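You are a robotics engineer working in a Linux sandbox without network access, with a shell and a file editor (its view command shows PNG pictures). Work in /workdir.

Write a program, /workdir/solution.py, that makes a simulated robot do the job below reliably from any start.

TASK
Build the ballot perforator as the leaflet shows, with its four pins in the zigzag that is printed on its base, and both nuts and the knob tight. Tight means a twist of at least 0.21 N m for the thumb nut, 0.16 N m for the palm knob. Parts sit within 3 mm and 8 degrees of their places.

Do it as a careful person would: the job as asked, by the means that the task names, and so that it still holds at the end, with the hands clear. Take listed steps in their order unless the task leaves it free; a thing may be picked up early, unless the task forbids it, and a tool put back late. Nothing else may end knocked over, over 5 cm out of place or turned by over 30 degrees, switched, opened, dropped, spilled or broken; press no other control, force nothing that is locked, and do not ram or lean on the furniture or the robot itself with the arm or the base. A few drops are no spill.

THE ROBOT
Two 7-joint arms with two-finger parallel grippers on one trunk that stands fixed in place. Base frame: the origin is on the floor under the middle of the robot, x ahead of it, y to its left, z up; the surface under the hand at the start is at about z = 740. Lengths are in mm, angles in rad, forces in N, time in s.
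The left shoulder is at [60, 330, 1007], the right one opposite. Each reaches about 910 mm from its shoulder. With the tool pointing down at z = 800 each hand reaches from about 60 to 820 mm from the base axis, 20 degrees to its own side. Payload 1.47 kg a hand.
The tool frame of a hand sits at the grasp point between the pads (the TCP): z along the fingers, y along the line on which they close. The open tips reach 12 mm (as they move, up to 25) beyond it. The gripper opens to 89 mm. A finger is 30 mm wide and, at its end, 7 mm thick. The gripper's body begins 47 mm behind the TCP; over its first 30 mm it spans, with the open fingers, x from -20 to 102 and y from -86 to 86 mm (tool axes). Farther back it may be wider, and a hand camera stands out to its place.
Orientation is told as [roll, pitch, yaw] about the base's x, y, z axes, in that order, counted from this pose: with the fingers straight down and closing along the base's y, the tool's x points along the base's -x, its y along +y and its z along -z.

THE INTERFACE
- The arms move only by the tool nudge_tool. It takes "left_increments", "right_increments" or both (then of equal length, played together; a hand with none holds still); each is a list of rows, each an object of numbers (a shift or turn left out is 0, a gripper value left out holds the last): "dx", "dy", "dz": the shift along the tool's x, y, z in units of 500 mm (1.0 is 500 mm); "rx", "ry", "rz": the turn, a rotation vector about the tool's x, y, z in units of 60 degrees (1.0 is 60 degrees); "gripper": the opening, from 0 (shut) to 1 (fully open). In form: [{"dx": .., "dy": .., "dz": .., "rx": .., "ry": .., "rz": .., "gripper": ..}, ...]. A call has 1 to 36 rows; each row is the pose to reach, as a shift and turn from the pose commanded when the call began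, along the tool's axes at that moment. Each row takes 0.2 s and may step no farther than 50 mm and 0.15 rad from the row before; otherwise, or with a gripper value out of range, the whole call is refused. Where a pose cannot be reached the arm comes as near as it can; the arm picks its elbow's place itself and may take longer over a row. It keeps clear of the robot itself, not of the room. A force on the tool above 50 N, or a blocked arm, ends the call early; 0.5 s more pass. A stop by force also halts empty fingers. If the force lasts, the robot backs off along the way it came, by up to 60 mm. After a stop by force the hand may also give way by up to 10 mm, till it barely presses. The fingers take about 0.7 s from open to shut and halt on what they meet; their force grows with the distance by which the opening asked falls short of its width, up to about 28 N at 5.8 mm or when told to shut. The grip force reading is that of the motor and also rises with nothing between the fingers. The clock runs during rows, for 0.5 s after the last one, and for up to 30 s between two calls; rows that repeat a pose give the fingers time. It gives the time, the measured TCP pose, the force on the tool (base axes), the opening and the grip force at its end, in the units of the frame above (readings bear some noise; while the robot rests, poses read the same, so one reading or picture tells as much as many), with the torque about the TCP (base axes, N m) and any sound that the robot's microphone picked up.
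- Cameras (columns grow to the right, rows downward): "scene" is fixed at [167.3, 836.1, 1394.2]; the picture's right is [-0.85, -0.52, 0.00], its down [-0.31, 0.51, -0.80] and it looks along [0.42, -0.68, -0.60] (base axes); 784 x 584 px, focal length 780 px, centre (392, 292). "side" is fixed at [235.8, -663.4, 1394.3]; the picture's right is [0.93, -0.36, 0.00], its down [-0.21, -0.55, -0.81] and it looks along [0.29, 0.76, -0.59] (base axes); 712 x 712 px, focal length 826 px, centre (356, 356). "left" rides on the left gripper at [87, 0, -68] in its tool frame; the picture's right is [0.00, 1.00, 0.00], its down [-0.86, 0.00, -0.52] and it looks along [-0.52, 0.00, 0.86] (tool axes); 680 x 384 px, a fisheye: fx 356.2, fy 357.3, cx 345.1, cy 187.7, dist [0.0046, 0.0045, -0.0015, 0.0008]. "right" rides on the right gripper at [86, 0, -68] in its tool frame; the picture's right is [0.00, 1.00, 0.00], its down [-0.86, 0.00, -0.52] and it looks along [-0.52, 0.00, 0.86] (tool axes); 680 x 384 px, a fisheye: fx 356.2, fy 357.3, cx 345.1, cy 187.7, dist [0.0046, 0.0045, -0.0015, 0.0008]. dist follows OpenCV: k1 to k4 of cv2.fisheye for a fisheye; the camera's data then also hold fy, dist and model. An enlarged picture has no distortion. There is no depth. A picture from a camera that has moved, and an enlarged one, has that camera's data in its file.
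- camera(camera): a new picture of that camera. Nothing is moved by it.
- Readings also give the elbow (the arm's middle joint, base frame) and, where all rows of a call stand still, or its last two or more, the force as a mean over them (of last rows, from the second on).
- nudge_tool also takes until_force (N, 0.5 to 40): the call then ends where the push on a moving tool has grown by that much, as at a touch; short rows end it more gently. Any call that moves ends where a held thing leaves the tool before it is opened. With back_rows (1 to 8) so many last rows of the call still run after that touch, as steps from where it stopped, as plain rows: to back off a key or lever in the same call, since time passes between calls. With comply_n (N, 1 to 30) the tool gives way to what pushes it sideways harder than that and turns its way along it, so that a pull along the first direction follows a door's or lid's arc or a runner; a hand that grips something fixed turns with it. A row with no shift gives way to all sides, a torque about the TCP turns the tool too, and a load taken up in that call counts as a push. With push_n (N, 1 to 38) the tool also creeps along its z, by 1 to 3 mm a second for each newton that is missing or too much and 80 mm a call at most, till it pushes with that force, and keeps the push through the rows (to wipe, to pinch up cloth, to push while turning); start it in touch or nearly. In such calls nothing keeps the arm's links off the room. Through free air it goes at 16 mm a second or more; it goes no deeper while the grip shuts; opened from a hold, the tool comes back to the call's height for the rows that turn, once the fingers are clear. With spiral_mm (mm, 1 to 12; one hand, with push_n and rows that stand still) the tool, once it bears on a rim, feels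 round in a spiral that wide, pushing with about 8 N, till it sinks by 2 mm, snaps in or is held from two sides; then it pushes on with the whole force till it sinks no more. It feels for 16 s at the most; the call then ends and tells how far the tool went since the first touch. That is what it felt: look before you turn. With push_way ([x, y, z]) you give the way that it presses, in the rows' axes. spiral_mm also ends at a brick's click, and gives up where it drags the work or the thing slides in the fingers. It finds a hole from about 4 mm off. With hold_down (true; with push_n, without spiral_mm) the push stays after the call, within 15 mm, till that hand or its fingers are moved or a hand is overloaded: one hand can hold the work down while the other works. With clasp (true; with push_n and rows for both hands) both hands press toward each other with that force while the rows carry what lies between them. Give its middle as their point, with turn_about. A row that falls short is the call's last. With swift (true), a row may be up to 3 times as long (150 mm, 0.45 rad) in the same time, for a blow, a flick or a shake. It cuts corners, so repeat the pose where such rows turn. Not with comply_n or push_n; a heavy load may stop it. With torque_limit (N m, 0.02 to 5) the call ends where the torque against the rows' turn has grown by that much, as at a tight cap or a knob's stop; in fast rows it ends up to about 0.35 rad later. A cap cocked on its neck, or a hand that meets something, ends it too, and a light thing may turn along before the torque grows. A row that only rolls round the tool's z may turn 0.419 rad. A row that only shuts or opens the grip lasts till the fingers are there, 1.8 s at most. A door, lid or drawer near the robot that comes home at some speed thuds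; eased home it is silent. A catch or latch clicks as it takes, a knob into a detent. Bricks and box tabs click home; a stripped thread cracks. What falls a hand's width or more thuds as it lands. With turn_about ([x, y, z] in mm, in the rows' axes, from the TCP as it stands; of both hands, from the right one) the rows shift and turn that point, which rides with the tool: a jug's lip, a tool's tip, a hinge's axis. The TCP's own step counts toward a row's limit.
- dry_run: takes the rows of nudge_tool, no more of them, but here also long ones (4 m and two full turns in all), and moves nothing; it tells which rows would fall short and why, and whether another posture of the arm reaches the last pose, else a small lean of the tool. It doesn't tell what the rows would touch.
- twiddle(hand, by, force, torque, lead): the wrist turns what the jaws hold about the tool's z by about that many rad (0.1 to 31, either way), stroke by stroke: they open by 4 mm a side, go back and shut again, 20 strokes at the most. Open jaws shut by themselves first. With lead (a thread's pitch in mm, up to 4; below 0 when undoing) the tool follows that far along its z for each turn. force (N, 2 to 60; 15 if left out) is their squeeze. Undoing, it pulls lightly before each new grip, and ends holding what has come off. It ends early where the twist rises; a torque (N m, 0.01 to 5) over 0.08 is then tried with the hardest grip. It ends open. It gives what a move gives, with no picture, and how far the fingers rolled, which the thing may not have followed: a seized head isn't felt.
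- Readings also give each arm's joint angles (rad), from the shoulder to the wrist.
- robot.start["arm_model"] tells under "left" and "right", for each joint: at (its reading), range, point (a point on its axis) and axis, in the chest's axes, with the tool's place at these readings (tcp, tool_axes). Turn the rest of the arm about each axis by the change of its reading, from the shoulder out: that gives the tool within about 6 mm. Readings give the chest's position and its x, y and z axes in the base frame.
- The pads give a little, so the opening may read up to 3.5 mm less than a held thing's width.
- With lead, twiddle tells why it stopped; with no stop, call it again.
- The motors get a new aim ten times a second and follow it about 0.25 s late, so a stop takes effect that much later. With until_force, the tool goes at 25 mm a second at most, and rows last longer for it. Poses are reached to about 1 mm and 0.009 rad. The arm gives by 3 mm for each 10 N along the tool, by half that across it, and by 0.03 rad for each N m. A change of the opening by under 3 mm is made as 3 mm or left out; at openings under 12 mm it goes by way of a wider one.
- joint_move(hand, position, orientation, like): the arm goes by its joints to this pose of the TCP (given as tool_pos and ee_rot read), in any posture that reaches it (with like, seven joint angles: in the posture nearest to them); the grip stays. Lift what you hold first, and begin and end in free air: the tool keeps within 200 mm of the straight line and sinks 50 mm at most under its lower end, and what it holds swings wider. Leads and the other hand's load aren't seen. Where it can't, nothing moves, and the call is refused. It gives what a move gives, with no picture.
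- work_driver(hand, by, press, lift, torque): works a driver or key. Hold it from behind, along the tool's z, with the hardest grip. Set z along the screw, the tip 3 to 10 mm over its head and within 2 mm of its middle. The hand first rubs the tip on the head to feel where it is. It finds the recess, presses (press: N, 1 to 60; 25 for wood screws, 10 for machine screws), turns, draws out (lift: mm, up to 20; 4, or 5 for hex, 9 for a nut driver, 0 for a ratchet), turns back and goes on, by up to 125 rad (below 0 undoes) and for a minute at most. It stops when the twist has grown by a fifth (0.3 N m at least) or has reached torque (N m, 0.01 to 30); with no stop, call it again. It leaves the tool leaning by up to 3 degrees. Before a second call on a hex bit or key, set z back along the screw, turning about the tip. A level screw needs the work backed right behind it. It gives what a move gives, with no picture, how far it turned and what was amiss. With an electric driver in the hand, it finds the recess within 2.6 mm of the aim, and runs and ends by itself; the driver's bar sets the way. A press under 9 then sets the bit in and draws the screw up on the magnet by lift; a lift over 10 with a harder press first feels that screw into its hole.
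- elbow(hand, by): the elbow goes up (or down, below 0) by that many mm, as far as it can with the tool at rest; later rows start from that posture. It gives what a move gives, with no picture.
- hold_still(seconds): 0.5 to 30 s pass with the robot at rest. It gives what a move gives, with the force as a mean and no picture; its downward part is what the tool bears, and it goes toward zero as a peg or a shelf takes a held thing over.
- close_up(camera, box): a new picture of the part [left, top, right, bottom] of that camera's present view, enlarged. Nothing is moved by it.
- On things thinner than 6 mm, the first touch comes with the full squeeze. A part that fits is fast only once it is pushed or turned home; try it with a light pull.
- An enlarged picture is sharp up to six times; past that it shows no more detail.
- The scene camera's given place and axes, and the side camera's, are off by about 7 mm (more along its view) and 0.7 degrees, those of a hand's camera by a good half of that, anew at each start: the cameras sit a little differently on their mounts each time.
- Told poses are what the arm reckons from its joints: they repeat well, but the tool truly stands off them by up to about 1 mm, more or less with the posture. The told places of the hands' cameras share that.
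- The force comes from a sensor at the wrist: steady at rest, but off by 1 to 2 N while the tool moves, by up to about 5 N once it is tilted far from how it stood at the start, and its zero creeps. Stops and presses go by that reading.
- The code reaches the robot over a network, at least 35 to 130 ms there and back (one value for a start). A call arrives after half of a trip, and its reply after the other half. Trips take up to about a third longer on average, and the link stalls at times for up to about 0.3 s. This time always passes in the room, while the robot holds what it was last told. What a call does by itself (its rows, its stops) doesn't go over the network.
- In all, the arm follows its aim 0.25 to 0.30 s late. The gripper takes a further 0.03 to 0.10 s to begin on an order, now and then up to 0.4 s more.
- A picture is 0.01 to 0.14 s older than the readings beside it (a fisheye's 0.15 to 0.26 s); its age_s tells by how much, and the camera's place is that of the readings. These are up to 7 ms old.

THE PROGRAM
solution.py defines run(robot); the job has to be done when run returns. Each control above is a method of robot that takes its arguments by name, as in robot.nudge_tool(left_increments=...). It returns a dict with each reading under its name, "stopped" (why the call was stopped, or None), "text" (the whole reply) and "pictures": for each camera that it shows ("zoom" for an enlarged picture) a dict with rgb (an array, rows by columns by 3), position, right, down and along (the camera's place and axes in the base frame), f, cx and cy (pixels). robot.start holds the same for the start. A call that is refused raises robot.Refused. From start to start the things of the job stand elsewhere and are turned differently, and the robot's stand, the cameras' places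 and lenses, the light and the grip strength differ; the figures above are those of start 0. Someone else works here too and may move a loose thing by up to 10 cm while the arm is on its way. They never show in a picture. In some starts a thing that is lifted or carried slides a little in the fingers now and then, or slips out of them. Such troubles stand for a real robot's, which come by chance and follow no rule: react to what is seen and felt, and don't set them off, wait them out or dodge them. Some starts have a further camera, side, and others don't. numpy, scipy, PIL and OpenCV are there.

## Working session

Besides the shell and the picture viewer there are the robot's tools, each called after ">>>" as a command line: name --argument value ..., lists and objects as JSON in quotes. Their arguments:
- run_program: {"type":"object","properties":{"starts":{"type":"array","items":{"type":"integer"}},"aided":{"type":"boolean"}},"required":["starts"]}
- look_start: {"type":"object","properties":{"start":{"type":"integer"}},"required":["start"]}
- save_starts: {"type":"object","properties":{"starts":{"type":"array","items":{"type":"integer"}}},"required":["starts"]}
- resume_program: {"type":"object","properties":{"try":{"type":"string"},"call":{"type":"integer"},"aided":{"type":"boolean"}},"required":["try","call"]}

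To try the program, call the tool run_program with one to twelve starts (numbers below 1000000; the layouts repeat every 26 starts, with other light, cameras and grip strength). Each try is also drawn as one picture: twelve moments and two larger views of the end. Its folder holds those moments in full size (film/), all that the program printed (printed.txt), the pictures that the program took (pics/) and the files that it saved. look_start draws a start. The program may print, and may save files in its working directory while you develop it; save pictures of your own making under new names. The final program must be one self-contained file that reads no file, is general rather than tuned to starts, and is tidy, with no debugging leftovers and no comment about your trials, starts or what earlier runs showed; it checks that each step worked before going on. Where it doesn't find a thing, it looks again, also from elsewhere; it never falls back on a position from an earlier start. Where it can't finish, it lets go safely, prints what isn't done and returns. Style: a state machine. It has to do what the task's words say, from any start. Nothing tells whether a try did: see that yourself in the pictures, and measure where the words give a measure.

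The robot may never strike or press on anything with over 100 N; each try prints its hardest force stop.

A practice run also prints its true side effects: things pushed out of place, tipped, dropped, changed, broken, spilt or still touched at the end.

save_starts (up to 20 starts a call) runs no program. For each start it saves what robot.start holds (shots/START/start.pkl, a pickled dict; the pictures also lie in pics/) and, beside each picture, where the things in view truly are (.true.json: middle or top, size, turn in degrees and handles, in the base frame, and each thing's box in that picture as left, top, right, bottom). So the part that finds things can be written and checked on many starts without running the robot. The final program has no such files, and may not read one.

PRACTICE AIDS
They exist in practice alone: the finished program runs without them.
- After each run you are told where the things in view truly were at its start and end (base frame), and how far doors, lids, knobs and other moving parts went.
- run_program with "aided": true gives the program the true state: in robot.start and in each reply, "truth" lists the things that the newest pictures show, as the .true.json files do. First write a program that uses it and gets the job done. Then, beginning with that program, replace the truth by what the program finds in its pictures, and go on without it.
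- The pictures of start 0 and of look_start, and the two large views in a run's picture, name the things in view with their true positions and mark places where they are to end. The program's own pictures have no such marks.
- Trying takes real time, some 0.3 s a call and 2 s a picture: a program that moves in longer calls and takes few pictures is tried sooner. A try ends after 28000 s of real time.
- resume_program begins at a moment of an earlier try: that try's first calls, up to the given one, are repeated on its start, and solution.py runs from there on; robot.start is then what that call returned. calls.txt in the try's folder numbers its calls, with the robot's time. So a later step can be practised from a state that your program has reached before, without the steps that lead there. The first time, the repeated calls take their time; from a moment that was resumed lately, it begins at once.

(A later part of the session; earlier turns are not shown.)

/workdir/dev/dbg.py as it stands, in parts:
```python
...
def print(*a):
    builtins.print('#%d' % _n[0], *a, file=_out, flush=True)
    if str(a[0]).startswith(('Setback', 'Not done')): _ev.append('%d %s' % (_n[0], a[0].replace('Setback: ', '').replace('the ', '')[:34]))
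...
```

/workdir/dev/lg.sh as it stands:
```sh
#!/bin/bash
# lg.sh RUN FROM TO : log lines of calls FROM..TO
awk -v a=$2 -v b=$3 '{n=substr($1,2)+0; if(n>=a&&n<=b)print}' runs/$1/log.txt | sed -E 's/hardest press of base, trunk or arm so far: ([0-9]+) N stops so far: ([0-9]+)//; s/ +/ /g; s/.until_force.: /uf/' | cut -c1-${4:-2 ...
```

View /workdir/v/a.png

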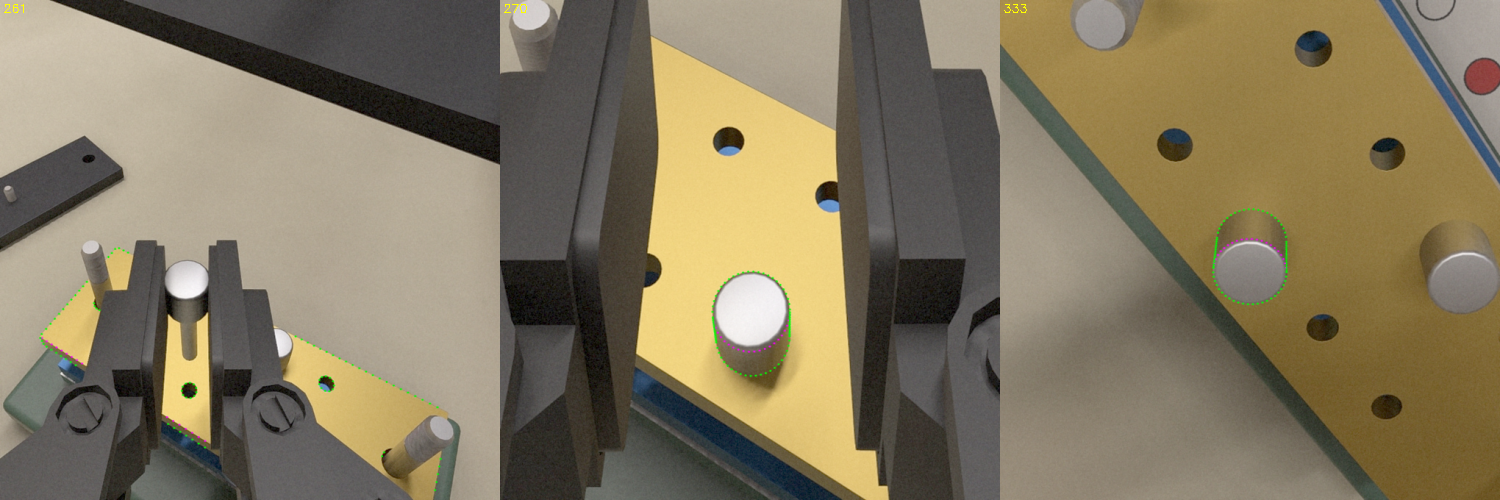

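```bash
cd /workdir; cat src/40_vision.py
```

```text
# ---------------------------------------------------------------------------------------------- pictures

@dataclass
class Camera:
    """A hand's camera: where it is said to sit, where it was measured to sit, and how it sees the table's colour."""
    told: np.ndarray
    mount: np.ndarray
    table_hue: np.ndarray = None


def log_colours(rgb, floor):
    """Lightness, redness and blueness on a log scale, so that shade changes the first one only."""
    red, green, blue = np.moveaxis(np.log(rgb.astype(np.float32) + floor), -1, 0)
    return np.dstack([(red + green + blue) / 3, red - green, blue - green])


def sample(image, pixels):
    pixels = pixels.astype(np.float32)
    return cv2.remap(image, pixels[..., 0], pixels[..., 1], cv2.INTER_LINEAR, borderMode=cv2.BORDER_REPLICATE)


class View:
    """One enlarged picture of a hand's camera."""

    def __init__(self, picture, camera, tool, opening):
        self.rgb, self.f = picture["rgb"], picture["f"]
        self.centre = np.array([picture["cx"], picture["cy"]]) - 0.5
        self.camera, self.tool = camera, tool
        self.fingers = Thing(Kind("fingers", "black", gripper(round(opening)).solids[:11]), tool)
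        self.colours = log_colours(self.rgb, 14.0)

    @property
    def pose(self):
        return self.tool @ self.camera.mount

    def project(self, points):
        local = carry(inv(self.pose), points)
        return self.centre + self.f * local[..., :2] / np.maximum(local[..., 2:], 1.0)

    def rays(self, pixels):
        return np.concatenate([(pixels - self.centre) / self.f, np.ones_like(pixels[..., :1])], -1) @ self.pose[:3, :3].T

    def holds(self, pixels, border=4):
        return np.all((pixels > border) & (pixels < np.array(self.rgb.shape[1::-1]) - 1 - border), -1)


def visible_edges(thing, eye, others, step):
    """Samples of the edges of a thing that can be seen from a point: places, directions and weights."""
    kind, local = thing.kind, carry(inv(thing.pose), eye)
    rows = np.concatenate([item.edges(local, step) for item in kind.solids + kind.marks])
    points = carry(thing.pose, rows[:, :3])
    way, far = unit(points - eye), norm(points - eye)
    free = kind.entry(thing.pose, eye, way, -0.15) > far
    for other in others:
        offset = other.middle - eye
        if other is not thing and np.any(norm(np.cross(way, offset)) < other.kind.size / 2 + 2):
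            free &= other.kind.entry(other.pose, eye, way, 0.7) > far - 2.5
    return points[free], rows[free, 3:6] @ thing.pose[:3, :3].T, rows[free, 6]


def motion(points, normals, frame):
    """How far samples move across their edges for a small shift and turn in a frame's axes."""
    normals = normals @ frame[:3, :3]
    return np.c_[normals, np.cross(carry(inv(frame), points), normals)]


class Probe:
    """The edges that a picture shows within some mm to either side of a thing's expected edges."""

    def __init__(self, thing, view, others, reach):
        eye = place(view.pose)
        points, ways, weights = visible_edges(thing, eye, [*others, view.fingers], thing.kind.size / 60)
        pixels = view.project(points)
        inside = view.holds(pixels)
        points, ways, pixels, self.weights = points[inside], ways[inside], pixels[inside], weights[inside]
        self.view, self.points, self.normals = view, points, unit(np.cross(ways, points - eye))
        self.pixel = carry(inv(view.pose), thing.middle)[2].clip(30) / view.f
        self.step = max(0.7 * self.pixel, reach / 40)
        count = int(reach / self.step) + 7
        self.offsets = np.arange(-count, count + 1) * self.step
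        self.strength = self.found = np.zeros((0, len(self.offsets)))
        if len(points):
            self.scan(pixels, unit(view.project(points + 0.1 * ways) - pixels))

    def scan(self, pixels, along):
        across = along[:, ::-1] * (1, -1)
        across = across * np.sum((self.view.project(self.points + self.normals) - pixels) * across, 1)[:, None]
        coarse = self.step / self.pixel
        image = cv2.GaussianBlur(self.view.colours, (0, 0), 0.5 * coarse) if coarse > 1.2 else self.view.colours
        spots = pixels[:, None] + self.offsets[:, None] * across[:, None]
        profile = np.mean([sample(image, spots + k * along[:, None]) for k in (-3, -1.5, 0, 1.5, 3)], 0)
        sharp, soft = (ndimage.gaussian_filter1d(profile, width, 1, order=1) for width in (1.2, 4.0))
        slope = norm((sharp - soft) * (1, 1.5, 1.5)) * (np.sum(sharp * (sharp - soft), -1) > 0)
        before, after = np.roll(slope, 1, 1), np.roll(slope, -1, 1)
        peak = (slope > before) & (slope >= after) & self.view.holds(spots, 2)
        peak[:, :3] = peak[:, -3:] = False
        above_noise = np.maximum(slope - 0.003, 0)
        self.strength = peak * above_noise / (above_noise + 0.012)
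        self.found = self.offsets + peak * self.step * (after - before) / (4 * slope - 2 * before - 2 * after + 1e-9)

    def nearest(self, expected, tolerance):
        """For each sample the most likely edge near its expected offset, and how much it counts."""
        tolerance = max(tolerance, 0.8 * self.pixel)
        merit = self.strength * np.exp(-0.5 * ((self.found - np.reshape(expected, (-1, 1))) / tolerance) ** 2)
        rows, best = np.arange(len(merit)), merit.argmax(1)
        return self.found[rows, best], merit[rows, best] * self.weights

    def merits(self, shifts, tolerance):
        """The support for each of many sets of offsets."""
        span = np.arange(-int(2.5 * tolerance / self.step) - 1, int(2.5 * tolerance / self.step) + 2)
        bell = -0.5 * (span * self.step / max(tolerance, self.step)) ** 2
        table = np.exp(ndimage.grey_dilation(np.log(self.strength + 1e-3), structure=bell[None]))
        table[:, [0, -1]] = 0
        columns = np.clip(np.rint((shifts - self.offsets[0]) / self.step), 0, table.shape[1] - 1).astype(int)
        return table[np.arange(len(table)), columns] @ self.weights


EDGE_NOISE = 0.5  # mm; more than one sample's scatter, since neighbours err together


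def settle(probes, motions, start, spread, pull, tolerances):
    """Robust least squares: the change that brings the samples onto edges, drawn lightly toward `pull`."""
    change = start
    for tolerance in tolerances:
        normal, right = np.diag(spread ** -2.0), pull / spread ** 2
        for probe, rates in zip(probes, motions):
            found, weight = probe.nearest(rates @ change, tolerance)
            normal = normal + rates.T * weight @ rates / EDGE_NOISE ** 2
            right = right + rates.T * weight @ found / EDGE_NOISE ** 2
        change = np.linalg.solve(normal, right)
    return change


def search(probes, motions, spread, reach):
    """A narrowing random search for the change with the most support."""
    random = np.random.default_rng(0)
    changes = random.normal(size=(700, len(spread))) * spread * random.uniform(0, 1.2, (700, 1))
    for tolerance in reach * np.geomspace(0.16, 0.04, 6):
        merit = sum(probe.merits(changes @ rates.T, tolerance) for probe, rates in zip(probes, motions))
        merit = merit * (1 - 0.004 * np.sum((changes / spread) ** 2, 1))
        best = changes[np.argsort(-merit)[:30]]
        a, b, c = best[random.integers(30, size=(3, 400))]
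        changes = np.vstack([best, a + (b - c) * random.uniform(0, 0.8, (400, len(spread)))])
    return best[0]


def support(probes):
    """The share of the expected edges that the pictures show, from 0 to 1."""
    return (sum(probe.nearest(0.0, 0.35)[1].sum() for probe in probes)
            / (sum(probe.weights.sum() for probe in probes) + 5))


def fit(thing, views, others, reach, spread, axes=np.eye(3)):
    """The pose near a thing's own that best explains the pictures, and its support.

    spread says how far it may be off (three shifts, three turns in degrees, along the given axes).
    """
    spread = np.r_[spread[:3], rad(spread[3:])] + 1e-5
    trial, total = Thing(thing.kind, thing.pose), np.zeros(6)
    others = [other for other in others if other is not thing]
    for share in (1.0, 0.4, 0.15, 0.0):
        near = max(share * reach, 1.0)
        probes = [Probe(trial, view, others, near) for view in views]
        frame = pose(trial.middle, axes)
        motions = [motion(probe.points, probe.normals, frame) for probe in probes]
        change = search(probes, motions, share * spread, near) if near > 1 else np.zeros(6)
        change = settle(probes, motions, change, spread, -total, [max(0.3, 0.06 * near)] * 2 + [0.2] * 2)
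        trial.pose, total = frame @ twist(change) @ inv(frame) @ trial.pose, total + change
    return trial.pose, support([Probe(trial, view, others, 1.0) for view in views])


ARM_ERROR = np.r_[[0.25] * 3, [0.001] * 3]  # how far a told pose of a hand may be from the true one


def calibrate(camera, thing, views, others):
    """Finds where a camera truly sits, and where a thing on the table stands that it saw from several sides.

    Returns how far each useful view still misses the thing.
    """
    spread = np.r_[3.5, 3.5, 8.0, [0.008] * 3, 10, 10, 0.5, 1e-5, 1e-5, 0.1]
    marks = []
    for view in views:
        seen, quality = fit(thing, [view], others, 20, (7, 7, 5, 0.6, 0.6, 2))
        probe = Probe(Thing(thing.kind, seen), view, [other for other in others if other is not thing], 1.0)
        found, weight = probe.nearest(0.0, 0.3)
        if quality > 0.4:
            edge = probe.points + found[:, None] * probe.normals
            marks.append((view, carry(inv(seen), probe.points), carry(inv(view.pose), edge),
                          probe.normals @ view.pose[:3, :3], weight / EDGE_NOISE ** 2))
    misses = np.zeros(len(marks))
    for tolerance in (50, 50, 2, 1, 0.5, 0.5):
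        moved = inv(camera.told) @ camera.mount
        total = np.r_[place(moved), rotvec(moved), 0, 0, thing.pose[2, 3] - TABLE, 0, 0, 0]
        normal, right = np.diag(spread ** -2.0), -total / spread ** 2
        for k, (view, model, edge, normals, weight) in enumerate(marks):
            points, normals = carry(thing.pose, model), normals @ view.pose[:3, :3].T
            miss = np.sum((carry(view.pose, edge) - points) * normals, 1)
            rows = np.c_[-motion(points, normals, view.pose), motion(points, normals, thing.pose), miss]
            sums = rows.T * weight @ rows
            slack = np.diag((ARM_ERROR * (1 + (misses[k] / tolerance) ** 2)) ** -2.0)
            sums -= sums[:, :6] @ np.linalg.solve(sums[:6, :6] + slack, sums[:6])
            normal, right = normal + sums[:12, :12], right + sums[:12, 12]
            misses[k] = np.sqrt(np.average(miss ** 2, weights=weight))
        change = np.linalg.solve(normal, right)
        camera.mount, thing.pose = camera.mount @ twist(change[:6]), thing.pose @ twist(change[6:])
    return misses
```

```bash
cd /workdir; grep -E "Setback|PART|MISSING|HUNT|VERIFY|TIGHT|entered|probed|SHOVE|MOVED|TOUCH|REFUSED|Traceback" runs/015_start6/log.txt | cut -c1-130 | sed -E 's/ +/ /g' | grep -v "probed.*\[0. 0.\]" | head -90
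```

```text
#55 PART die plate [476. 471. 751.] left cost 0.1 pitch/roll [-5. 0.]
#101 probed die plate 66.0 [0.68 2.09] [ 0.67 -2.09 0. ]
#106 MOVED die plate [420.0, 132.0, 764.0] 165.0
#106 VERIFY die plate 0.91 [0.81 0.62 0.34]
#106 PART guide plate [669. 326. 754.] left cost 0.0 pitch/roll [-6. 4.]
#134 VERIFY guide plate 0.89 [ 0.34 -0.22 -0.28]
#134 PART buffer sleeve [570. 122. 750.] left cost 0.0 pitch/roll [-0. -0.]
#145 Setback: the grip has missed the buffer sleeve.
#149 MOVED buffer sleeve [570.0, 62.0, 750.0] 179.0
#194 HUNT buffer sleeve 0.83 [569.78 62.94 749.67] tilt 1
#194 PART buffer sleeve [459. 239. 750.] right cost 0.0 pitch/roll [ 0. -0.]
#215 probed buffer sleeve 66.0 [-0.8 0. ] [-0. -0.8 -0. ]
#223 probed buffer sleeve 48.0 [-0.8 0. ] [-0. -0.8 -0. ]
#227 VERIFY buffer sleeve 0.86 [ 0.74 -0.13 0.04]
#227 PART buffer sleeve [570. 63. 750.] right cost 0.0 pitch/roll [ 0. -0.]
#251 probed buffer sleeve 66.0 [-0.65 -0.47] [ 0.12 -0.79 0. ]
#257 VERIFY buffer sleeve 0.86 [ 0.35 -0.61 -0.19]
#257 PART pin plate [ 422. -150. 745.] left cost 0.1 pitch/roll [0. 0.]
#287 probed pin plate 28.0 [0.25 0.76] [ 0.25 -0.76 0. ]
#292 VERIFY pin plate 0.89 [1.24 0.2 0.19]
#292 PART marking pin [622. 84. 744.] left cost 0.5 pitch/roll [0. 0.]
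#319 VERIFY marking pin 0.73 [ 0.11 -0.49 2.39]
#319 PART marking pin [667. 139. 745.] left cost 1.0 pitch/roll [0. 0.]
#349 VERIFY marking pin 0.73 [ 0.63 -0.62 2.52]
#357 VERIFY marking pin 0.81 [0.61 0.73 1.93]
#357 PART marking pin [795. 470. 745.] left cost 1.8 pitch/roll [-0. 7.]
#382 VERIFY marking pin 0.84 [0.14 0.35 2.09]
#382 PART marking pin [ 682. -227. 744.] right cost 0.9 pitch/roll [0. 0.]
#410 VERIFY marking pin 0.74 [-0.03 0.12 -0.17]
#410 PART press plate [618. -86. 757.] right cost 0.9 pitch/roll [ 6. -6.]
#435 VERIFY press plate 0.81 [ 0.2 -0.34 1.18]
#435 PART thumb nut [583. 212. 747.] left cost 0.0 pitch/roll [0. 0.]
#456 entered 9.325501375751742 False
#530 TIGHT True seen height 0.006534693732419328
#530 PART thumb nut [ 830. -223. 748.] right cost 1.5 pitch/roll [24. -0.]
#550 PART thumb nut [410. -20. 747.] right cost 0.0 pitch/roll [0. 0.]
#553 MOVED thumb nut [410.0, -20.0, 747.0] 47.0
#567 entered 9.122102311184335 True
#739 TIGHT False seen height 8.268713230712592
#739 PART palm knob [706. -42. 756.] right cost 0.2 pitch/roll [-0. -0.]
#762 entered 3.881809249491539 True
#935 Setback: the right arm falls short of a pose.
#936 VERIFY palm knob 0.79 [1.35 0.18 8.63]
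#938 Setback: the right arm falls short of a pose.
#979 MISSING ['palm knob']
#979 Setback: no palm knob is to be seen.
#1016 MISSING ['palm knob']
#1016 Setback: no palm knob is to be seen.
#1054 MISSING ['palm knob']
#1054 Setback: no palm knob is to be seen.
#1092 MISSING ['palm knob']
#1092 Setback: no palm knob is to be seen.
#1130 MISSING ['palm knob']
#1130 Setback: no palm knob is to be seen.
#1168 MISSING ['palm knob']
#1168 Setback: no palm knob is to be seen.
#1205 MISSING ['palm knob']
#1205 Setback: no palm knob is to be seen.
#1243 MISSING ['palm knob']
#1243 Setback: no palm knob is to be seen.
#1281 MISSING ['palm knob']
#1281 Setback: no palm knob is to be seen.
#1318 MISSING ['palm knob']
#1318 Setback: no palm knob is to be seen.
#1356 MISSING ['palm knob']
#1356 Setback: no palm knob is to be seen.
```

```bash
cd /workdir; L=runs/015_start6/log.txt; dev/lg.sh 015_start6 452 464 200; echo; grep -E "twist|seen" $L | sed -E 's/([0-9]\.[0-9]{3})[0-9]+/\1/g; s/ +/ /g' | awk '{printf "%s%s", $0, (NR%2? " | ":"\n")}' | cut -c1-140 | sed -n '1,26p;40,46p'
```

```text
#452 fit base q 0.80 [ 0.35 -0.72 0.71] [ 0.06 -0.01 -0.11]
#453 l nudge 1 p 478.4 116.7 888.2 F 0.2 -0.1 0.4 w 29.3 28.2
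#454 fit thumb nut q 0.84 [-0.25 0.06 0.18] [ 0.29 -0.32 -0. ]
#454 start_thread
#455 l nudge 2 p 478.2 116.9 876.6 F 0.5 -0.6 0.4 w 29.3 27.8
#456 l nudge 14 {uf4} p 478.2 116.6 863.7 F 0.4 -0.4 0.8 w 29.3 27.8
#456 entered 9.325501375751742 False
#456 screw
#457 l nudge 33 {'push_n': 4, 'torque_limit': 0.1} p 478.2 114.7 860.6 F 2.6 1.0 2.7 T 0.09 0.1 0.03 j7 -2.086 w 29.3 28.1
#457 twist 0.5306440728374822 -0.25239062649861466 height 6.576437227330189
#458 l nudge 1 p 477.2 114.1 859.8 F 0.3 0.1 0.7 w 38.0 0.0
#458 regrip
#460 l nudge 29 p 480.3 118.8 859.9 F 0.3 -0.2 1.0 T 0.03 0.06 0.01 j7 2.035 w 38.0 0.1
#461 fit thumb nut q 0.83 [-0.97 -0.13 1.39] [0.43 0.49 0. ]
#461 seen 0.83 [-0.18 0.52 7.97] [ 0.49 -0.43]
#462 l nudge 2 p 479.1 115.2 860.9 F 0.3 -0.2 1.0 w 38.0 0.1
#463 l nudge 1 p 478.9 115.2 860.9 F -0.8 0.2 1.1 w 29.3 28.4
#463 screw
#464 l nudge 29 {'push_n': 4, 'torque_limit': 0.1} p 479.1 115.3 860.2 F -0.5 -0.3 4.0 T 0.07 0.05 0.04 j7 -2.096 w 29.3 27.6
#464 twist 0.23335172553452568 -0.3455422439869358 height 7.119004102736426

#457 twist 0.530 -0.252 height 6.576 | #461 seen 0.83 [-0.18 0.52 7.97] [ 0.49 -0.43]
#464 twist 0.233 -0.345 height 7.119 | #468 seen 0.82 [-0.04 -0.05 6.85] [ 0.27 -0.29]
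#471 twist 1.783 -0.008 height 6.619 | #475 seen 0.82 [0.04 0.03 5.77] [ 0.07 -0.27]
#478 twist 3.070 -0.131 height 4.020 | #482 seen 0.84 [-0.08 0.5 5.39] [ 0.41 -0.51]
#485 twist 0.033 -0.111 height 3.019 | #489 seen 0.82 [-0.01 0.27 4.52] [ 0.06 -0.35]
#492 twist 0.121 0.001 height 4.319 | #496 seen 0.82 [-0.12 0.32 3.57] [ 0.45 -0.26]
#499 twist -0.065 0.012 height 3.218 | #503 seen 0.82 [-0. 0.27 2.67] [ 0.13 -0.27]
#506 twist 0.207 -0.161 height 1.719 | #510 seen 0.82 [0.04 0.29 1.92] [ 0.14 -0.36]
#513 twist 0.029 -0.190 height 0.418 | #517 seen 0.82 [-0.1 0.31 1.07] [ 0.49 -0.27]
#520 twist 0.101 -0.166 height 0.118 | #521 twist 0.245 height 0.118
#522 twist 0.230 height 0.118 | #523 twist 0.277 height 0.018
#524 twist 0.141 height 0.018 | #525 twist 0.129 height 0.018
#526 twist 0.212 height 0.019 | #527 twist 0.299 height 0.019
#530 TIGHT True seen height 0.006 | #568 twist 5.836 -0.727 height 6.276
#572 seen 0.83 [ 0.4 -0.41 7.39] [-0.16 0.3 ] | #575 twist -0.009 0.703 height 7.155
#579 seen 0.83 [0.5 0.02 7.1 ] [-0.22 0.09] | #582 twist 0.440 4.019 height 7.555
#586 seen 0.83 [ 0.28 -0.28 7.2 ] [-0.02 0.2 ] | #589 twist 0.053 2.583 height 7.254
#593 seen 0.83 [ 0.37 -0.18 7.15] [-0. 0.12] | #596 twist 0.096 3.289 height 7.055
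#600 seen 0.83 [ 0.23 -0.32 7.14] [-0.15 0.22] | #603 twist 0.299 2.711 height 7.055
#607 seen 0.83 [ 0.4 -0.13 7.33] [-0.02 0.3 ] | #610 twist 0.057 3.284 height 7.955
#614 seen 0.83 [ 0.48 -0.24 7.06] [-0.08 0.15] | #617 twist 0.238 3.548 height 7.455
#621 seen 0.84 [ 0.33 -0.16 7.34] [-0.1 0.15] | #624 twist 0.539 2.269 height 7.255
#628 seen 0.83 [ 0.39 -0.03 7.09] [-0.2 0.18] | #631 twist 0.278 3.070 height 7.255
#635 seen 0.82 [0.59 0.19 6.82] [-0.19 0.12] | #638 twist 0.648 3.503 height 7.255
#642 seen 0.83 [ 0.49 -0.08 6.78] [-0.22 0.2 ] | #645 twist 0.185 4.563 height 6.155
#649 seen 0.83 [ 0.45 -0.02 6.97] [0.02 0.11] | #652 twist 0.144 4.184 height 7.455
#767 seen 0.80 [1.35 0.41 8.74] [0.74 0.78] | #771 twist -0.226 0.134 height 7.384
#775 seen 0.79 [1.71 0.87 8.18] [0.75 0.43] | #778 twist -0.422 -0.261 height 5.686
#782 seen 0.79 [1.35 0.29 8.17] [0.78 0.56] | #785 twist -0.452 -1.422 height 8.686
#789 seen 0.79 [1.8 0.52 8.07] [0.14 0.77] | #792 twist 0.004 -0.211 height 7.786
#796 seen 0.79 [1.83 0.37 8.03] [0.41 0.68] | #799 twist 0.051 0.263 height 7.985
#803 seen 0.79 [1.81 0.6 8.01] [0.31 0.73] | #806 twist 0.037 0.515 height 8.486
#810 seen 0.79 [1.87 0.35 8.53] [0.03 0.67] | #813 twist -0.053 0.244 height 8.785
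```

```bash
cd /workdir; dev/lg.sh 015_start6 563 577 220; echo;  dev/lg.sh 015_start6 758 772 220
```

```text
#563 fit base q 0.73 [-0.17 1.28 0.02] [ 0.04 -0.04 0.23]
#564 r nudge 1 p 358.9 147.5 887.8 F -0.6 -0.5 -0.1 w 29.9 27.5
#565 fit thumb nut q 0.84 [-0.39 -0.07 0.35] [ 0.2 -0.12 -0. ]
#565 start_thread
#566 r nudge 2 p 358.7 146.9 875.6 F -0.5 -0.4 -0.3 w 29.9 28.0
#567 r nudge 14 {uf4} p 358.5 147.4 863.9 F -0.7 0.6 0.5 w 29.9 28.4 stopped in row 14 (right hand): FORCE
#567 entered 9.122102311184335 True
#567 screw
#568 r nudge 33 {'push_n': 4, 'torque_limit': 0.1} p 357.6 147.2 860.3 F -0.3 -4.0 0.8 T 0.24 0.02 -0.02 j7 3.081 w 29.6 28.3
#568 twist 5.836446103938174 -0.7270191395872183 height 6.276769190042614
#569 r nudge 1 p 357.7 147.5 859.4 F -0.5 -0.6 0.3 w 38.9 0.1
#569 regrip
#571 r nudge 1 p 357.7 147.5 859.5 F -0.7 -0.3 0.4 T 0.05 -0.12 0.0 j7 3.061 w 38.9 0.1
#572 fit thumb nut q 0.83 [ 0.42 -0.17 1.11] [-0.3 -0.16 0. ]
#572 seen 0.83 [ 0.4 -0.41 7.39] [-0.16 0.3 ]
#573 r nudge 1 p 358.6 148.6 860.3 F -0.5 -0.3 0.4 w 38.9 0.1
#574 r nudge 1 p 359.0 147.8 860.2 F -0.2 -3.1 0.7 w 29.6 28.3
#574 screw
#575 r nudge 33 {'push_n': 4, 'torque_limit': 0.1} p 359.0 147.8 860.2 F -0.1 -3.1 0.6 T 0.03 -0.09 0.01 j7 3.065 w 29.6 28.3
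#575 twist -0.009889197749000656 0.7036378317920707 height 7.155828769615596
#576 r nudge 1 p 358.5 148.7 860.3 F -0.3 -0.6 0.4 w 38.9 0.0
#576 regrip

#758 fit press plate q 0.66 [-0.49 0.34 -0.28] [ 0.01 0.06 -0.66]
#759 r nudge 1 p 418.6 133.1 888.8 F 0.0 -0.7 0.2 w 37.7 28.4
#760 fit palm knob q 0.79 [-0.01 0.16 0.05] [ 0.3 -0.03 0.01]
#760 start_thread
#761 r nudge 2 p 418.7 133.2 875.2 F 0.0 -0.9 -0.6 w 37.7 27.6
#762 r nudge 14 {uf4} p 419.2 133.1 869.1 F 0.9 -0.4 0.4 w 37.7 28.0 stopped in row 8 (right hand): FORCE
#762 entered 3.881809249491539 True
#762 screw
#763 r nudge 33 {'push_n': 4, 'torque_limit': 0.1} p 419.9 131.4 868.9 F 2.2 -1.7 0.1 T -0.01 -0.11 -0.01 j7 3.086 w 37.7 28.0
#763 twist 1.0046945187536025 -0.6541853445491046 height 8.910277295156106
#764 r nudge 1 p 418.9 132.1 868.2 F 0.0 -0.7 -0.1 w 46.7 0.1
#764 regrip
#766 r nudge 1 p 418.9 132.1 868.3 F -0.1 -0.8 -0.1 T 0.13 -0.01 0.0 j7 3.063 w 46.7 0.0
#767 fit palm knob q 0.80 [ 0.26 1.59 -0.18] [-0.78 0.74 -0. ]
#767 seen 0.80 [1.35 0.41 8.74] [0.74 0.78]
#768 r nudge 1 p 417.1 132.0 869.0 F -0.6 -0.5 -0.1 w 46.7 0.1
#769 r nudge 22 p 419.9 132.9 867.8 F -0.4 -0.7 0.2 w 46.7 0.0
#770 r nudge 1 p 419.9 132.8 868.2 F -0.2 -0.7 0.0 w 37.7 28.0
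#770 screw
#771 r nudge 19 {'push_n': 4, 'torque_limit': 0.1} p 419.6 132.5 867.4 F -2.1 -1.7 3.6 T -0.04 -0.09 0.04 j7 2.871 w 37.7 27.6
#771 twist -0.22651753306720765 0.13409210063968885 height 7.384936367478758
#772 r nudge 1 p 419.6 132.5 867.5 F -0.4 -0.9 -0.2 w 46.7 0.0
#772 regrip
```

```bash
cd /workdir; cat src/20_arm.py; sed -n '/^def free_turn/,$p' src/60_plan.py; python -c "
import pickle
s=pickle.load(open('shots/6/start.pkl','rb'))
for h in ('left','right'):
    m=s['arm_model'][h]; print(m.keys()); print([ (j['at'],j['range']) for j in m['joints']] if 'joints' in m else m)
"; grep -E "j7" runs/015_start6/log.txt | awk '{n=substr($1,2)+0; if(n>760&&n<800)print}' | cut -c1-150
```

```text
# ---------------------------------------------------------------------------------------------- kinematics

def angle_about(axis, a, b):
    return np.arctan2(np.cross(a, b) @ axis, np.sum(a * b, -1) - (a @ axis) * (b @ axis))


def two_angles(first, second, a, b, branch):
    """Angles about two square axes, the second one applied first, that take vector a to vector b."""
    u, v = np.broadcast_arrays(b @ first, a @ second)
    rest = np.sum(b * b, -1) - u * u - v * v
    middle = (u[:, None] * first + v[:, None] * second
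              + (branch * np.sqrt(np.maximum(rest, 0)))[:, None] * np.cross(first, second))
    return angle_about(first, middle, b), angle_about(second, a, middle), rest >= 0


class Kinematics:
    """One arm, from the robot's own description of its joints."""

    ROLLS = np.arange(-2.9, 2.91, 0.05)

    def __init__(self, model, chest):
        self.at, self.limits = np.array(model["at"]), np.array(model["range"])
        self.points = carry(chest, model["point"])
        self.axes = unit(np.array(model["axis"]) @ chest[:3, :3].T)
        self.tool = chest @ pose(model["tcp"], np.array(model["tool_axes"]).T)
        self.shoulder, self.wrist = self.points[1], self.points[5]
        upper, fore = self.shoulder - self.points[3], self.wrist - self.points[3]
        self.upper, self.fore = norm(upper), norm(fore)
        self.straight = wrap(self.at[3] + angle_about(self.axes[3], fore, -upper))
        self.shunned = []  # postures that the robot has refused

    def link(self, joint, angle):
        return spin(self.axes[joint], angle - self.at[joint], self.points[joint])

    def forward(self, q):
        """Tool poses of postures, with the places of elbow, wrist and the wrist's housing, which stands to one side."""
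        frames = list(itertools.accumulate((self.link(j, q[..., j]) for j in range(7)), np.matmul))
        return (frames[6] @ self.tool, carry(frames[2], self.points[3]), carry(frames[3], self.wrist),
                carry(frames[4], self.wrist + 50 * self.axes[5]))

    def solutions(self, tools):
        """All postures (sampled over the last joint) that reach the tool poses, and whose pose each one is."""
        hand = (tools @ inv(self.tool))[:, None] @ inv(self.link(6, self.ROLLS))
        reach = norm(carry(hand, self.wrist) - self.shoulder)
        bend = (reach ** 2 - self.upper ** 2 - self.fore ** 2) / (2 * self.upper * self.fore)
        index, roll = np.nonzero((bend < np.cos(0.16)) & (bend > -0.9))
        index, roll, branch = np.tile(index, 2), np.tile(roll, 2), np.repeat([1.0, -1.0], len(index))
        hand, q4 = hand[index, roll], self.straight + np.arccos(bend[index, roll])
        elbow = self.link(3, q4)
        d5, d6, ok = two_angles(self.axes[4], self.axes[5], carry(inv(hand), self.shoulder) - self.wrist,
                                carry(inv(elbow), self.shoulder) - self.wrist, branch)
        index, roll, hand, elbow, q4, d5, d6 = (a[ok] for a in (index, roll, hand, elbow, q4, d5, d6))
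        outer = elbow[:, :3, :3] @ turn(self.axes[4], d5) @ turn(self.axes[5], d6)
        ball = hand[:, :3, :3] @ np.swapaxes(outer, 1, 2)
        postures = []
        for side in (1.0, -1.0):
            d1, d2, _ = two_angles(self.axes[0], self.axes[1], self.axes[2], ball @ self.axes[2], side)
            rest = np.swapaxes(turn(self.axes[0], d1) @ turn(self.axes[1], d2), 1, 2) @ ball
            d3 = angle_about(self.axes[2], self.axes[3], rest @ self.axes[3])
            postures.append(self.at + np.stack([d1, d2, d3, q4 - self.at[3], d5, d6, self.ROLLS[roll] - self.at[6]], 1))
        return wrap(np.concatenate(postures)), np.tile(index, 2)

    def strain(self, q):
        """How awkward postures are: infinite near a joint's limit, low with the elbow up and bent."""
        margin = np.minimum(q - self.limits[:, 0], self.limits[:, 1] - q)
        cost = (0.6 * q[..., 2] ** 2 + 0.15 * q[..., 4] ** 2 + 6 * np.sum(np.maximum(0.5 - margin, 0) ** 2, -1)
                + 5 * np.maximum(self.straight + 0.6 - q[..., 3], 0) ** 2 + 4 * np.maximum(q[..., 5] - 2.1, 0) ** 2
                + 6 * np.maximum(q[..., 3] - 2.3, 0) ** 2 + 0.5 * np.exp(-(q[..., 5] / 0.25) ** 2)
                + sum(4 * np.exp(-norm(q - posture) ** 2) for posture in self.shunned))
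        return np.where((margin.min(-1) > 0.12) & (np.abs(q[..., 2]) < 1.9) & (q[..., 5] < 2.6), cost, np.inf)

    def postures(self, tools, near=None, pull=0.0):
        """The best posture for each tool pose and its cost (infinite where there is none)."""
        q, index = self.solutions(tools)
        cost = self.strain(q)
        if near is not None:
            cost = cost + pull * np.sum((q - np.broadcast_to(near, (len(tools), 7))[index]) ** 2, 1)
        best, least = np.zeros((len(tools), 7)), np.full(len(tools), np.inf)
        order = np.argsort(-cost)
        best[index[order]], least[index[order]] = q[order], cost[order]
        return best, least


def free_turn(hand, ground, centre, opening, sense):
    """How far the hand can turn about the upright through a point, clockwise for a sense of 1."""
    step = np.pi / 6  # from one flat of a nut to the next
    angles = step * np.arange(1, int(np.clip((2.6 + sense * hand.joints[6]) / step, 0, 9)) + 1)
    free = np.isfinite(ground.crowding(spin(Z, -sense * angles, centre) @ hand.aim, opening))
    return step * np.cumprod(free).sum()


def viewpoint(hands, ground, thing, distance, bearing=None, lean=0.2):
    """A pose from which a camera sees a thing well, if possible with the tool at a bearing and lean."""
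    bearings, leans, distances = grid(rad(np.arange(0, 360, 20)), rad(np.arange(-20, 61, 10)), distance + np.array([0, 50, 110])).T
    costs = 2 * np.abs(leans - lean) + (distances - distance) / 60
    if bearing is not None:
        costs += 2 * np.abs(wrap(bearings - bearing))
    ways = []
    for hand in hands:
        tools = np.array([hand.facing(thing.middle, *row) for row in zip(bearings, leans, distances)])
        sight = np.linspace(thing.middle + 12 * Z, carry(tools, place(hand.camera.mount)), 40, axis=1)
        hidden = Ground([other for other in ground.things if other is not thing]).gap(sight, 3) < 0
        ways += reaches(hand, ground, tools, costs + 3 * hidden + np.where(hand.clear(ground, tools, 19), 0, np.inf))[:1]
    if not ways:
        raise Setback(f"no camera can be brought to the {thing.kind.name}")
    return min(ways, key=lambda way: way.cost)


dict_keys(['at', 'range', 'point', 'axis', 'slides', 'tcp', 'tool_axes'])
{'at': [0.62378, -0.48258, -0.29356, 2.24222, -0.13683, 1.36502, -2.75186], 'range': [[-3.05433, 3.05433], [-2.02458, 2.05949], [-3.05433, 3.05433], [-0.05236, 3.15905], [-3.05433, 3.05433], [-1.65806, 3.10669], [-3.05433, 3.05433]], 'point': [[60.0, 330.0, 0.0], [60.0, 330.0, 0.0], [-50.4, 409.4, 259.5], [-5.4, 395.8, 282.9], [323.2, 272.0, 288.4], [323.2, 272.0, 288.4], [393.6, 243.0, 191.5]], 'axis': [[0.0, 0.0, -1.0], [0.5841, 0.8116, 0.0], [0.3767, -0.2711, -0.8858], [0.3512, 0.9266, -0.1343], [-0.9055, 0.3726, 0.2032], [0.3804, 0.9248, -0.0008], [-0.0008, 0.0012, 1.0]], 'slides': [False, False, False, False, False, False, False], 'tcp': [393.7, 242.8, 41.7], 'tool_axes': [[-1.0, 0.0005, -0.0008], [0.0005, 1.0, -0.0012], [0.0008, -0.0012, -1.0]]}
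dict_keys(['at', 'range', 'point', 'axis', 'slides', 'tcp', 'tool_axes'])
{'at': [1.43239, -0.45309, -0.86848, 2.13698, -0.35186, 1.3247, -2.43561], 'range': [[-3.05433, 3.05433], [-2.02458, 2.05949], [-3.05433, 3.05433], [-0.05236, 3.15905], [-3.05433, 3.05433], [-1.65806, 3.10669], [-3.05433, 3.05433]], 'point': [[60.0, -330.0, 0.0], [60.0, -330.0, 0.0], [42.3, -457.0, 263.4], [86.2, -432.3, 278.3], [369.8, -225.6, 265.4], [369.8, -225.6, 265.4], [427.6, -176.3, 168.4]], 'axis': [[0.0, 0.0, 1.0], [-0.9904, 0.1379, 0.0], [-0.0604, -0.4335, 0.8991], [-0.5452, 0.7688, 0.3341], [0.738, 0.6293, -0.2437], [-0.6489, 0.7609, -0.0001], [0.0, -0.0001, -1.0]], 'slides': [False, False, False, False, False, False, False], 'tcp': [427.6, -176.3, 18.6], 'tool_axes': [[-1.0, -0.0001, 0.0], [-0.0001, 1.0, -0.0001], [0.0, -0.0001, -1.0]]}
#763     r nudge 33 {'push_n': 4, 'torque_limit': 0.1} p 419.9 131.4 868.9 F 2.2 -1.7 0.1 T -0.01 -0.11 -0.01 j7 3.086 w 37.7 28.0
#766     r nudge 1  p 418.9 132.1 868.3 F -0.1 -0.8 -0.1 T 0.13 -0.01 0.0 j7 3.063 w 46.7 0.0
#771     r nudge 19 {'push_n': 4, 'torque_limit': 0.1} p 419.6 132.5 867.4 F -2.1 -1.7 3.6 T -0.04 -0.09 0.04 j7 2.871 w 37.7 27.6
#774     r nudge 1  p 419.6 132.5 867.5 F -0.3 -0.6 -0.2 T 0.1 -0.06 0.01 j7 2.875 w 46.7 0.1
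#778     r nudge 33 {'push_n': 4, 'torque_limit': 0.1} p 420.7 132.8 865.7 F -1.5 -1.2 3.5 T -0.1 -0.09 0.04 j7 3.075 w 37.7 28.1
#781     r nudge 1  p 420.6 132.8 863.7 F -0.3 -0.6 0.0 T 0.08 -0.05 0.01 j7 3.058 w 46.7 0.1
#785     r nudge 33 {'push_n': 4, 'torque_limit': 0.1} p 420.6 133.3 868.7 F 0.7 -3.1 0.8 T 0.06 -0.02 0.0 j7 3.06 w 37.7 27.9
#788     r nudge 1  p 419.8 133.8 868.3 F -0.2 -0.7 0.0 T 0.11 -0.04 0.0 j7 3.061 w 46.7 0.1
#792     r nudge 33 {'push_n': 4, 'torque_limit': 0.1} p 420.4 133.2 867.8 F 0.4 -2.9 0.8 T 0.01 -0.07 0.0 j7 3.061 w 37.7 28.0
#795     r nudge 1  p 419.7 133.6 867.7 F -0.2 -0.7 0.2 T 0.11 -0.03 0.02 j7 3.06 w 46.7 0.1
#799     r nudge 33 {'push_n': 4, 'torque_limit': 0.1} p 420.3 132.9 868.0 F 0.2 -2.2 0.7 T 0.08 -0.05 0.0 j7 3.06 w 37.7 27.7
```

```bash
cd /workdir; grep -E "Setback|PART|MISSING|HUNT|VERIFY|TIGHT|entered|probed|SHOVE|MOVED|TOUCH|REFUSED|Traceback" runs/015_start10/log.txt | cut -c1-130 | sed -E 's/ +/ /g' | head -24;  dev/lg.sh 015_start10 55 90 200
```

```text
#55 PART die plate [597. 429. 747.] left cost 2.5 pitch/roll [3. 7.]
#66 Setback: the grip has missed the die plate.
#70 MOVED die plate [608.0, 414.0, 747.0] 30.0
#70 MOVED plate rest [614.0, 452.0, 746.0] -60.0
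#117 HUNT die plate 0.73 [608.6 414.81 747.11] tilt 3
#117 PART die plate [609. 415. 747.] left cost 0.3 pitch/roll [ 3. -0.]
#128 Setback: the grip has missed the die plate.
#132 MOVED die plate [595.0, 441.0, 747.0] 32.0
#132 MOVED plate rest [601.0, 477.0, 746.0] -58.0
#179 HUNT die plate 0.80 [595.64 441.2 747.4 ] tilt 3
#179 PART die plate [596. 441. 747.] left cost 2.4 pitch/roll [3. 7.]
#190 Setback: the grip has missed the die plate.
#194 MOVED die plate [611.0, 422.0, 747.0] 29.0
#194 MOVED plate rest [617.0, 459.0, 746.0] -61.0
#241 HUNT die plate 0.78 [610.97 422.04 747.28] tilt 3
#241 PART die plate [611. 422. 747.] left cost 2.4 pitch/roll [3. 7.]
#252 Setback: the grip has missed the die plate.
#256 MOVED die plate [625.0, 404.0, 747.0] 29.0
#256 MOVED plate rest [630.0, 442.0, 746.0] -61.0
#303 HUNT die plate 0.79 [624.82 404.39 747.01] tilt 3
#303 PART die plate [625. 404. 747.] left cost 2.4 pitch/roll [3. 7.]
#314 Setback: the grip has missed the die plate.
#318 MOVED die plate [641.0, 385.0, 747.0] 28.0
#318 MOVED plate rest [647.0, 423.0, 746.0] -62.0
#55 [0.26 0.16 0.27 0.21]
#55 hunt
#55 choose
#55 PART die plate [597. 429. 747.] left cost 2.5 pitch/roll [3. 7.]
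#55 approach
#56 l nudge 1 p 634.0 207.5 954.2 F 0.3 0.3 0.1 w 63.9 0.0
#57 l joint p 589.2 434.6 922.8 F 0.3 0.2 0.3 w 63.9 0.1
#58 l nudge 3 p 590.1 434.3 823.0 F 0.9 0.2 0.8 w 63.9 0.1
#59 fit die plate q 0.84 [ 0.61 0.31 -0.34] [ 0.25 -0.28 0.13]
#59 pick
#60 l nudge 1 p 591.0 433.3 807.4 F 0.1 -0.2 -0.2 w 63.9 0.2
#61 l nudge 8 {uf6} p 594.8 430.2 772.0 F 0.1 -0.2 0.1 w 63.9 0.1
#62 l nudge 5 {uf4} p 594.8 430.1 768.5 F -0.2 0.2 0.2 w 63.9 0.0
#63 l nudge 1 p 596.6 428.1 772.1 F 0.3 -0.3 -0.7 w 41.5 0.2 stopped in row 1 (left hand): the force on the tool passed its limit at 50 N (the readings are from after the stop); the commanded pose is 
#64 l nudge 1 p 597.0 429.8 772.2 F 0.2 0.3 0.1 w 63.5 0.2
#65 l nudge 2 p 590.7 434.6 827.5 F 0.5 -0.3 0.1 w 63.5 0.1
#66 l nudge 1 p 589.5 433.7 821.7 F 0.0 0.3 0.2 w 63.5 0.1
#66 Setback: the grip has missed the die plate.
#66 recover
#66 search
#67 l nudge 3 p 588.7 433.9 921.1 F 0.0 -0.1 -0.2 w 63.5 0.0
#68 l joint p 366.4 563.2 988.5 F 0.4 -0.1 0.0 w 63.5 0.0
#69 l nudge 1 p 366.5 563.2 988.5 F 0.4 0.0 0.0 w 88.7 0.0
#70 MOVED die plate [608.0, 414.0, 747.0] 30.0
#70 MOVED plate rest [614.0, 452.0, 746.0] -60.0
#71 l nudge 5 p 535.7 563.3 988.4 F 0.5 0.0 0.2 w 88.7 0.2
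#73 l nudge 5 p 705.8 563.8 988.7 F 0.6 -0.2 0.6 w 88.7 0.0
#75 l nudge 6 p 697.1 364.5 988.8 F 0.3 0.3 0.3 w 88.7 0.1
#77 l nudge 5 p 537.1 363.1 989.0 F 0.3 -0.3 0.2 w 88.7 0.0
#79 l joint p 562.0 370.3 1124.1 F 0.6 -0.1 0.6 w 88.7 0.0
#80 l joint p 367.2 363.7 988.7 F 0.1 0.0 0.1 w 88.7 0.0
#82 l nudge 6 p 366.6 162.8 987.9 F 0.0 -0.1 -0.2 w 88.7 0.1
#84 l joint p 501.8 88.0 1198.7 F 0.7 0.2 0.3 w 88.7 0.1
#85 l joint p 536.9 163.2 987.8 F 0.1 0.2 0.2 w 88.7 0.1
#87 l nudge 5 p 686.9 162.8 988.8 F 0.5 0.1 0.5 w 88.7 0.1
#89 l joint p 523.3 460.9 1050.0 F 0.1 -0.1 -0.2 w 88.7 0.1
#90 l joint p 270.2 530.4 1059.5 F 0.2 0.1 -0.2 w 88.7 0.1
```

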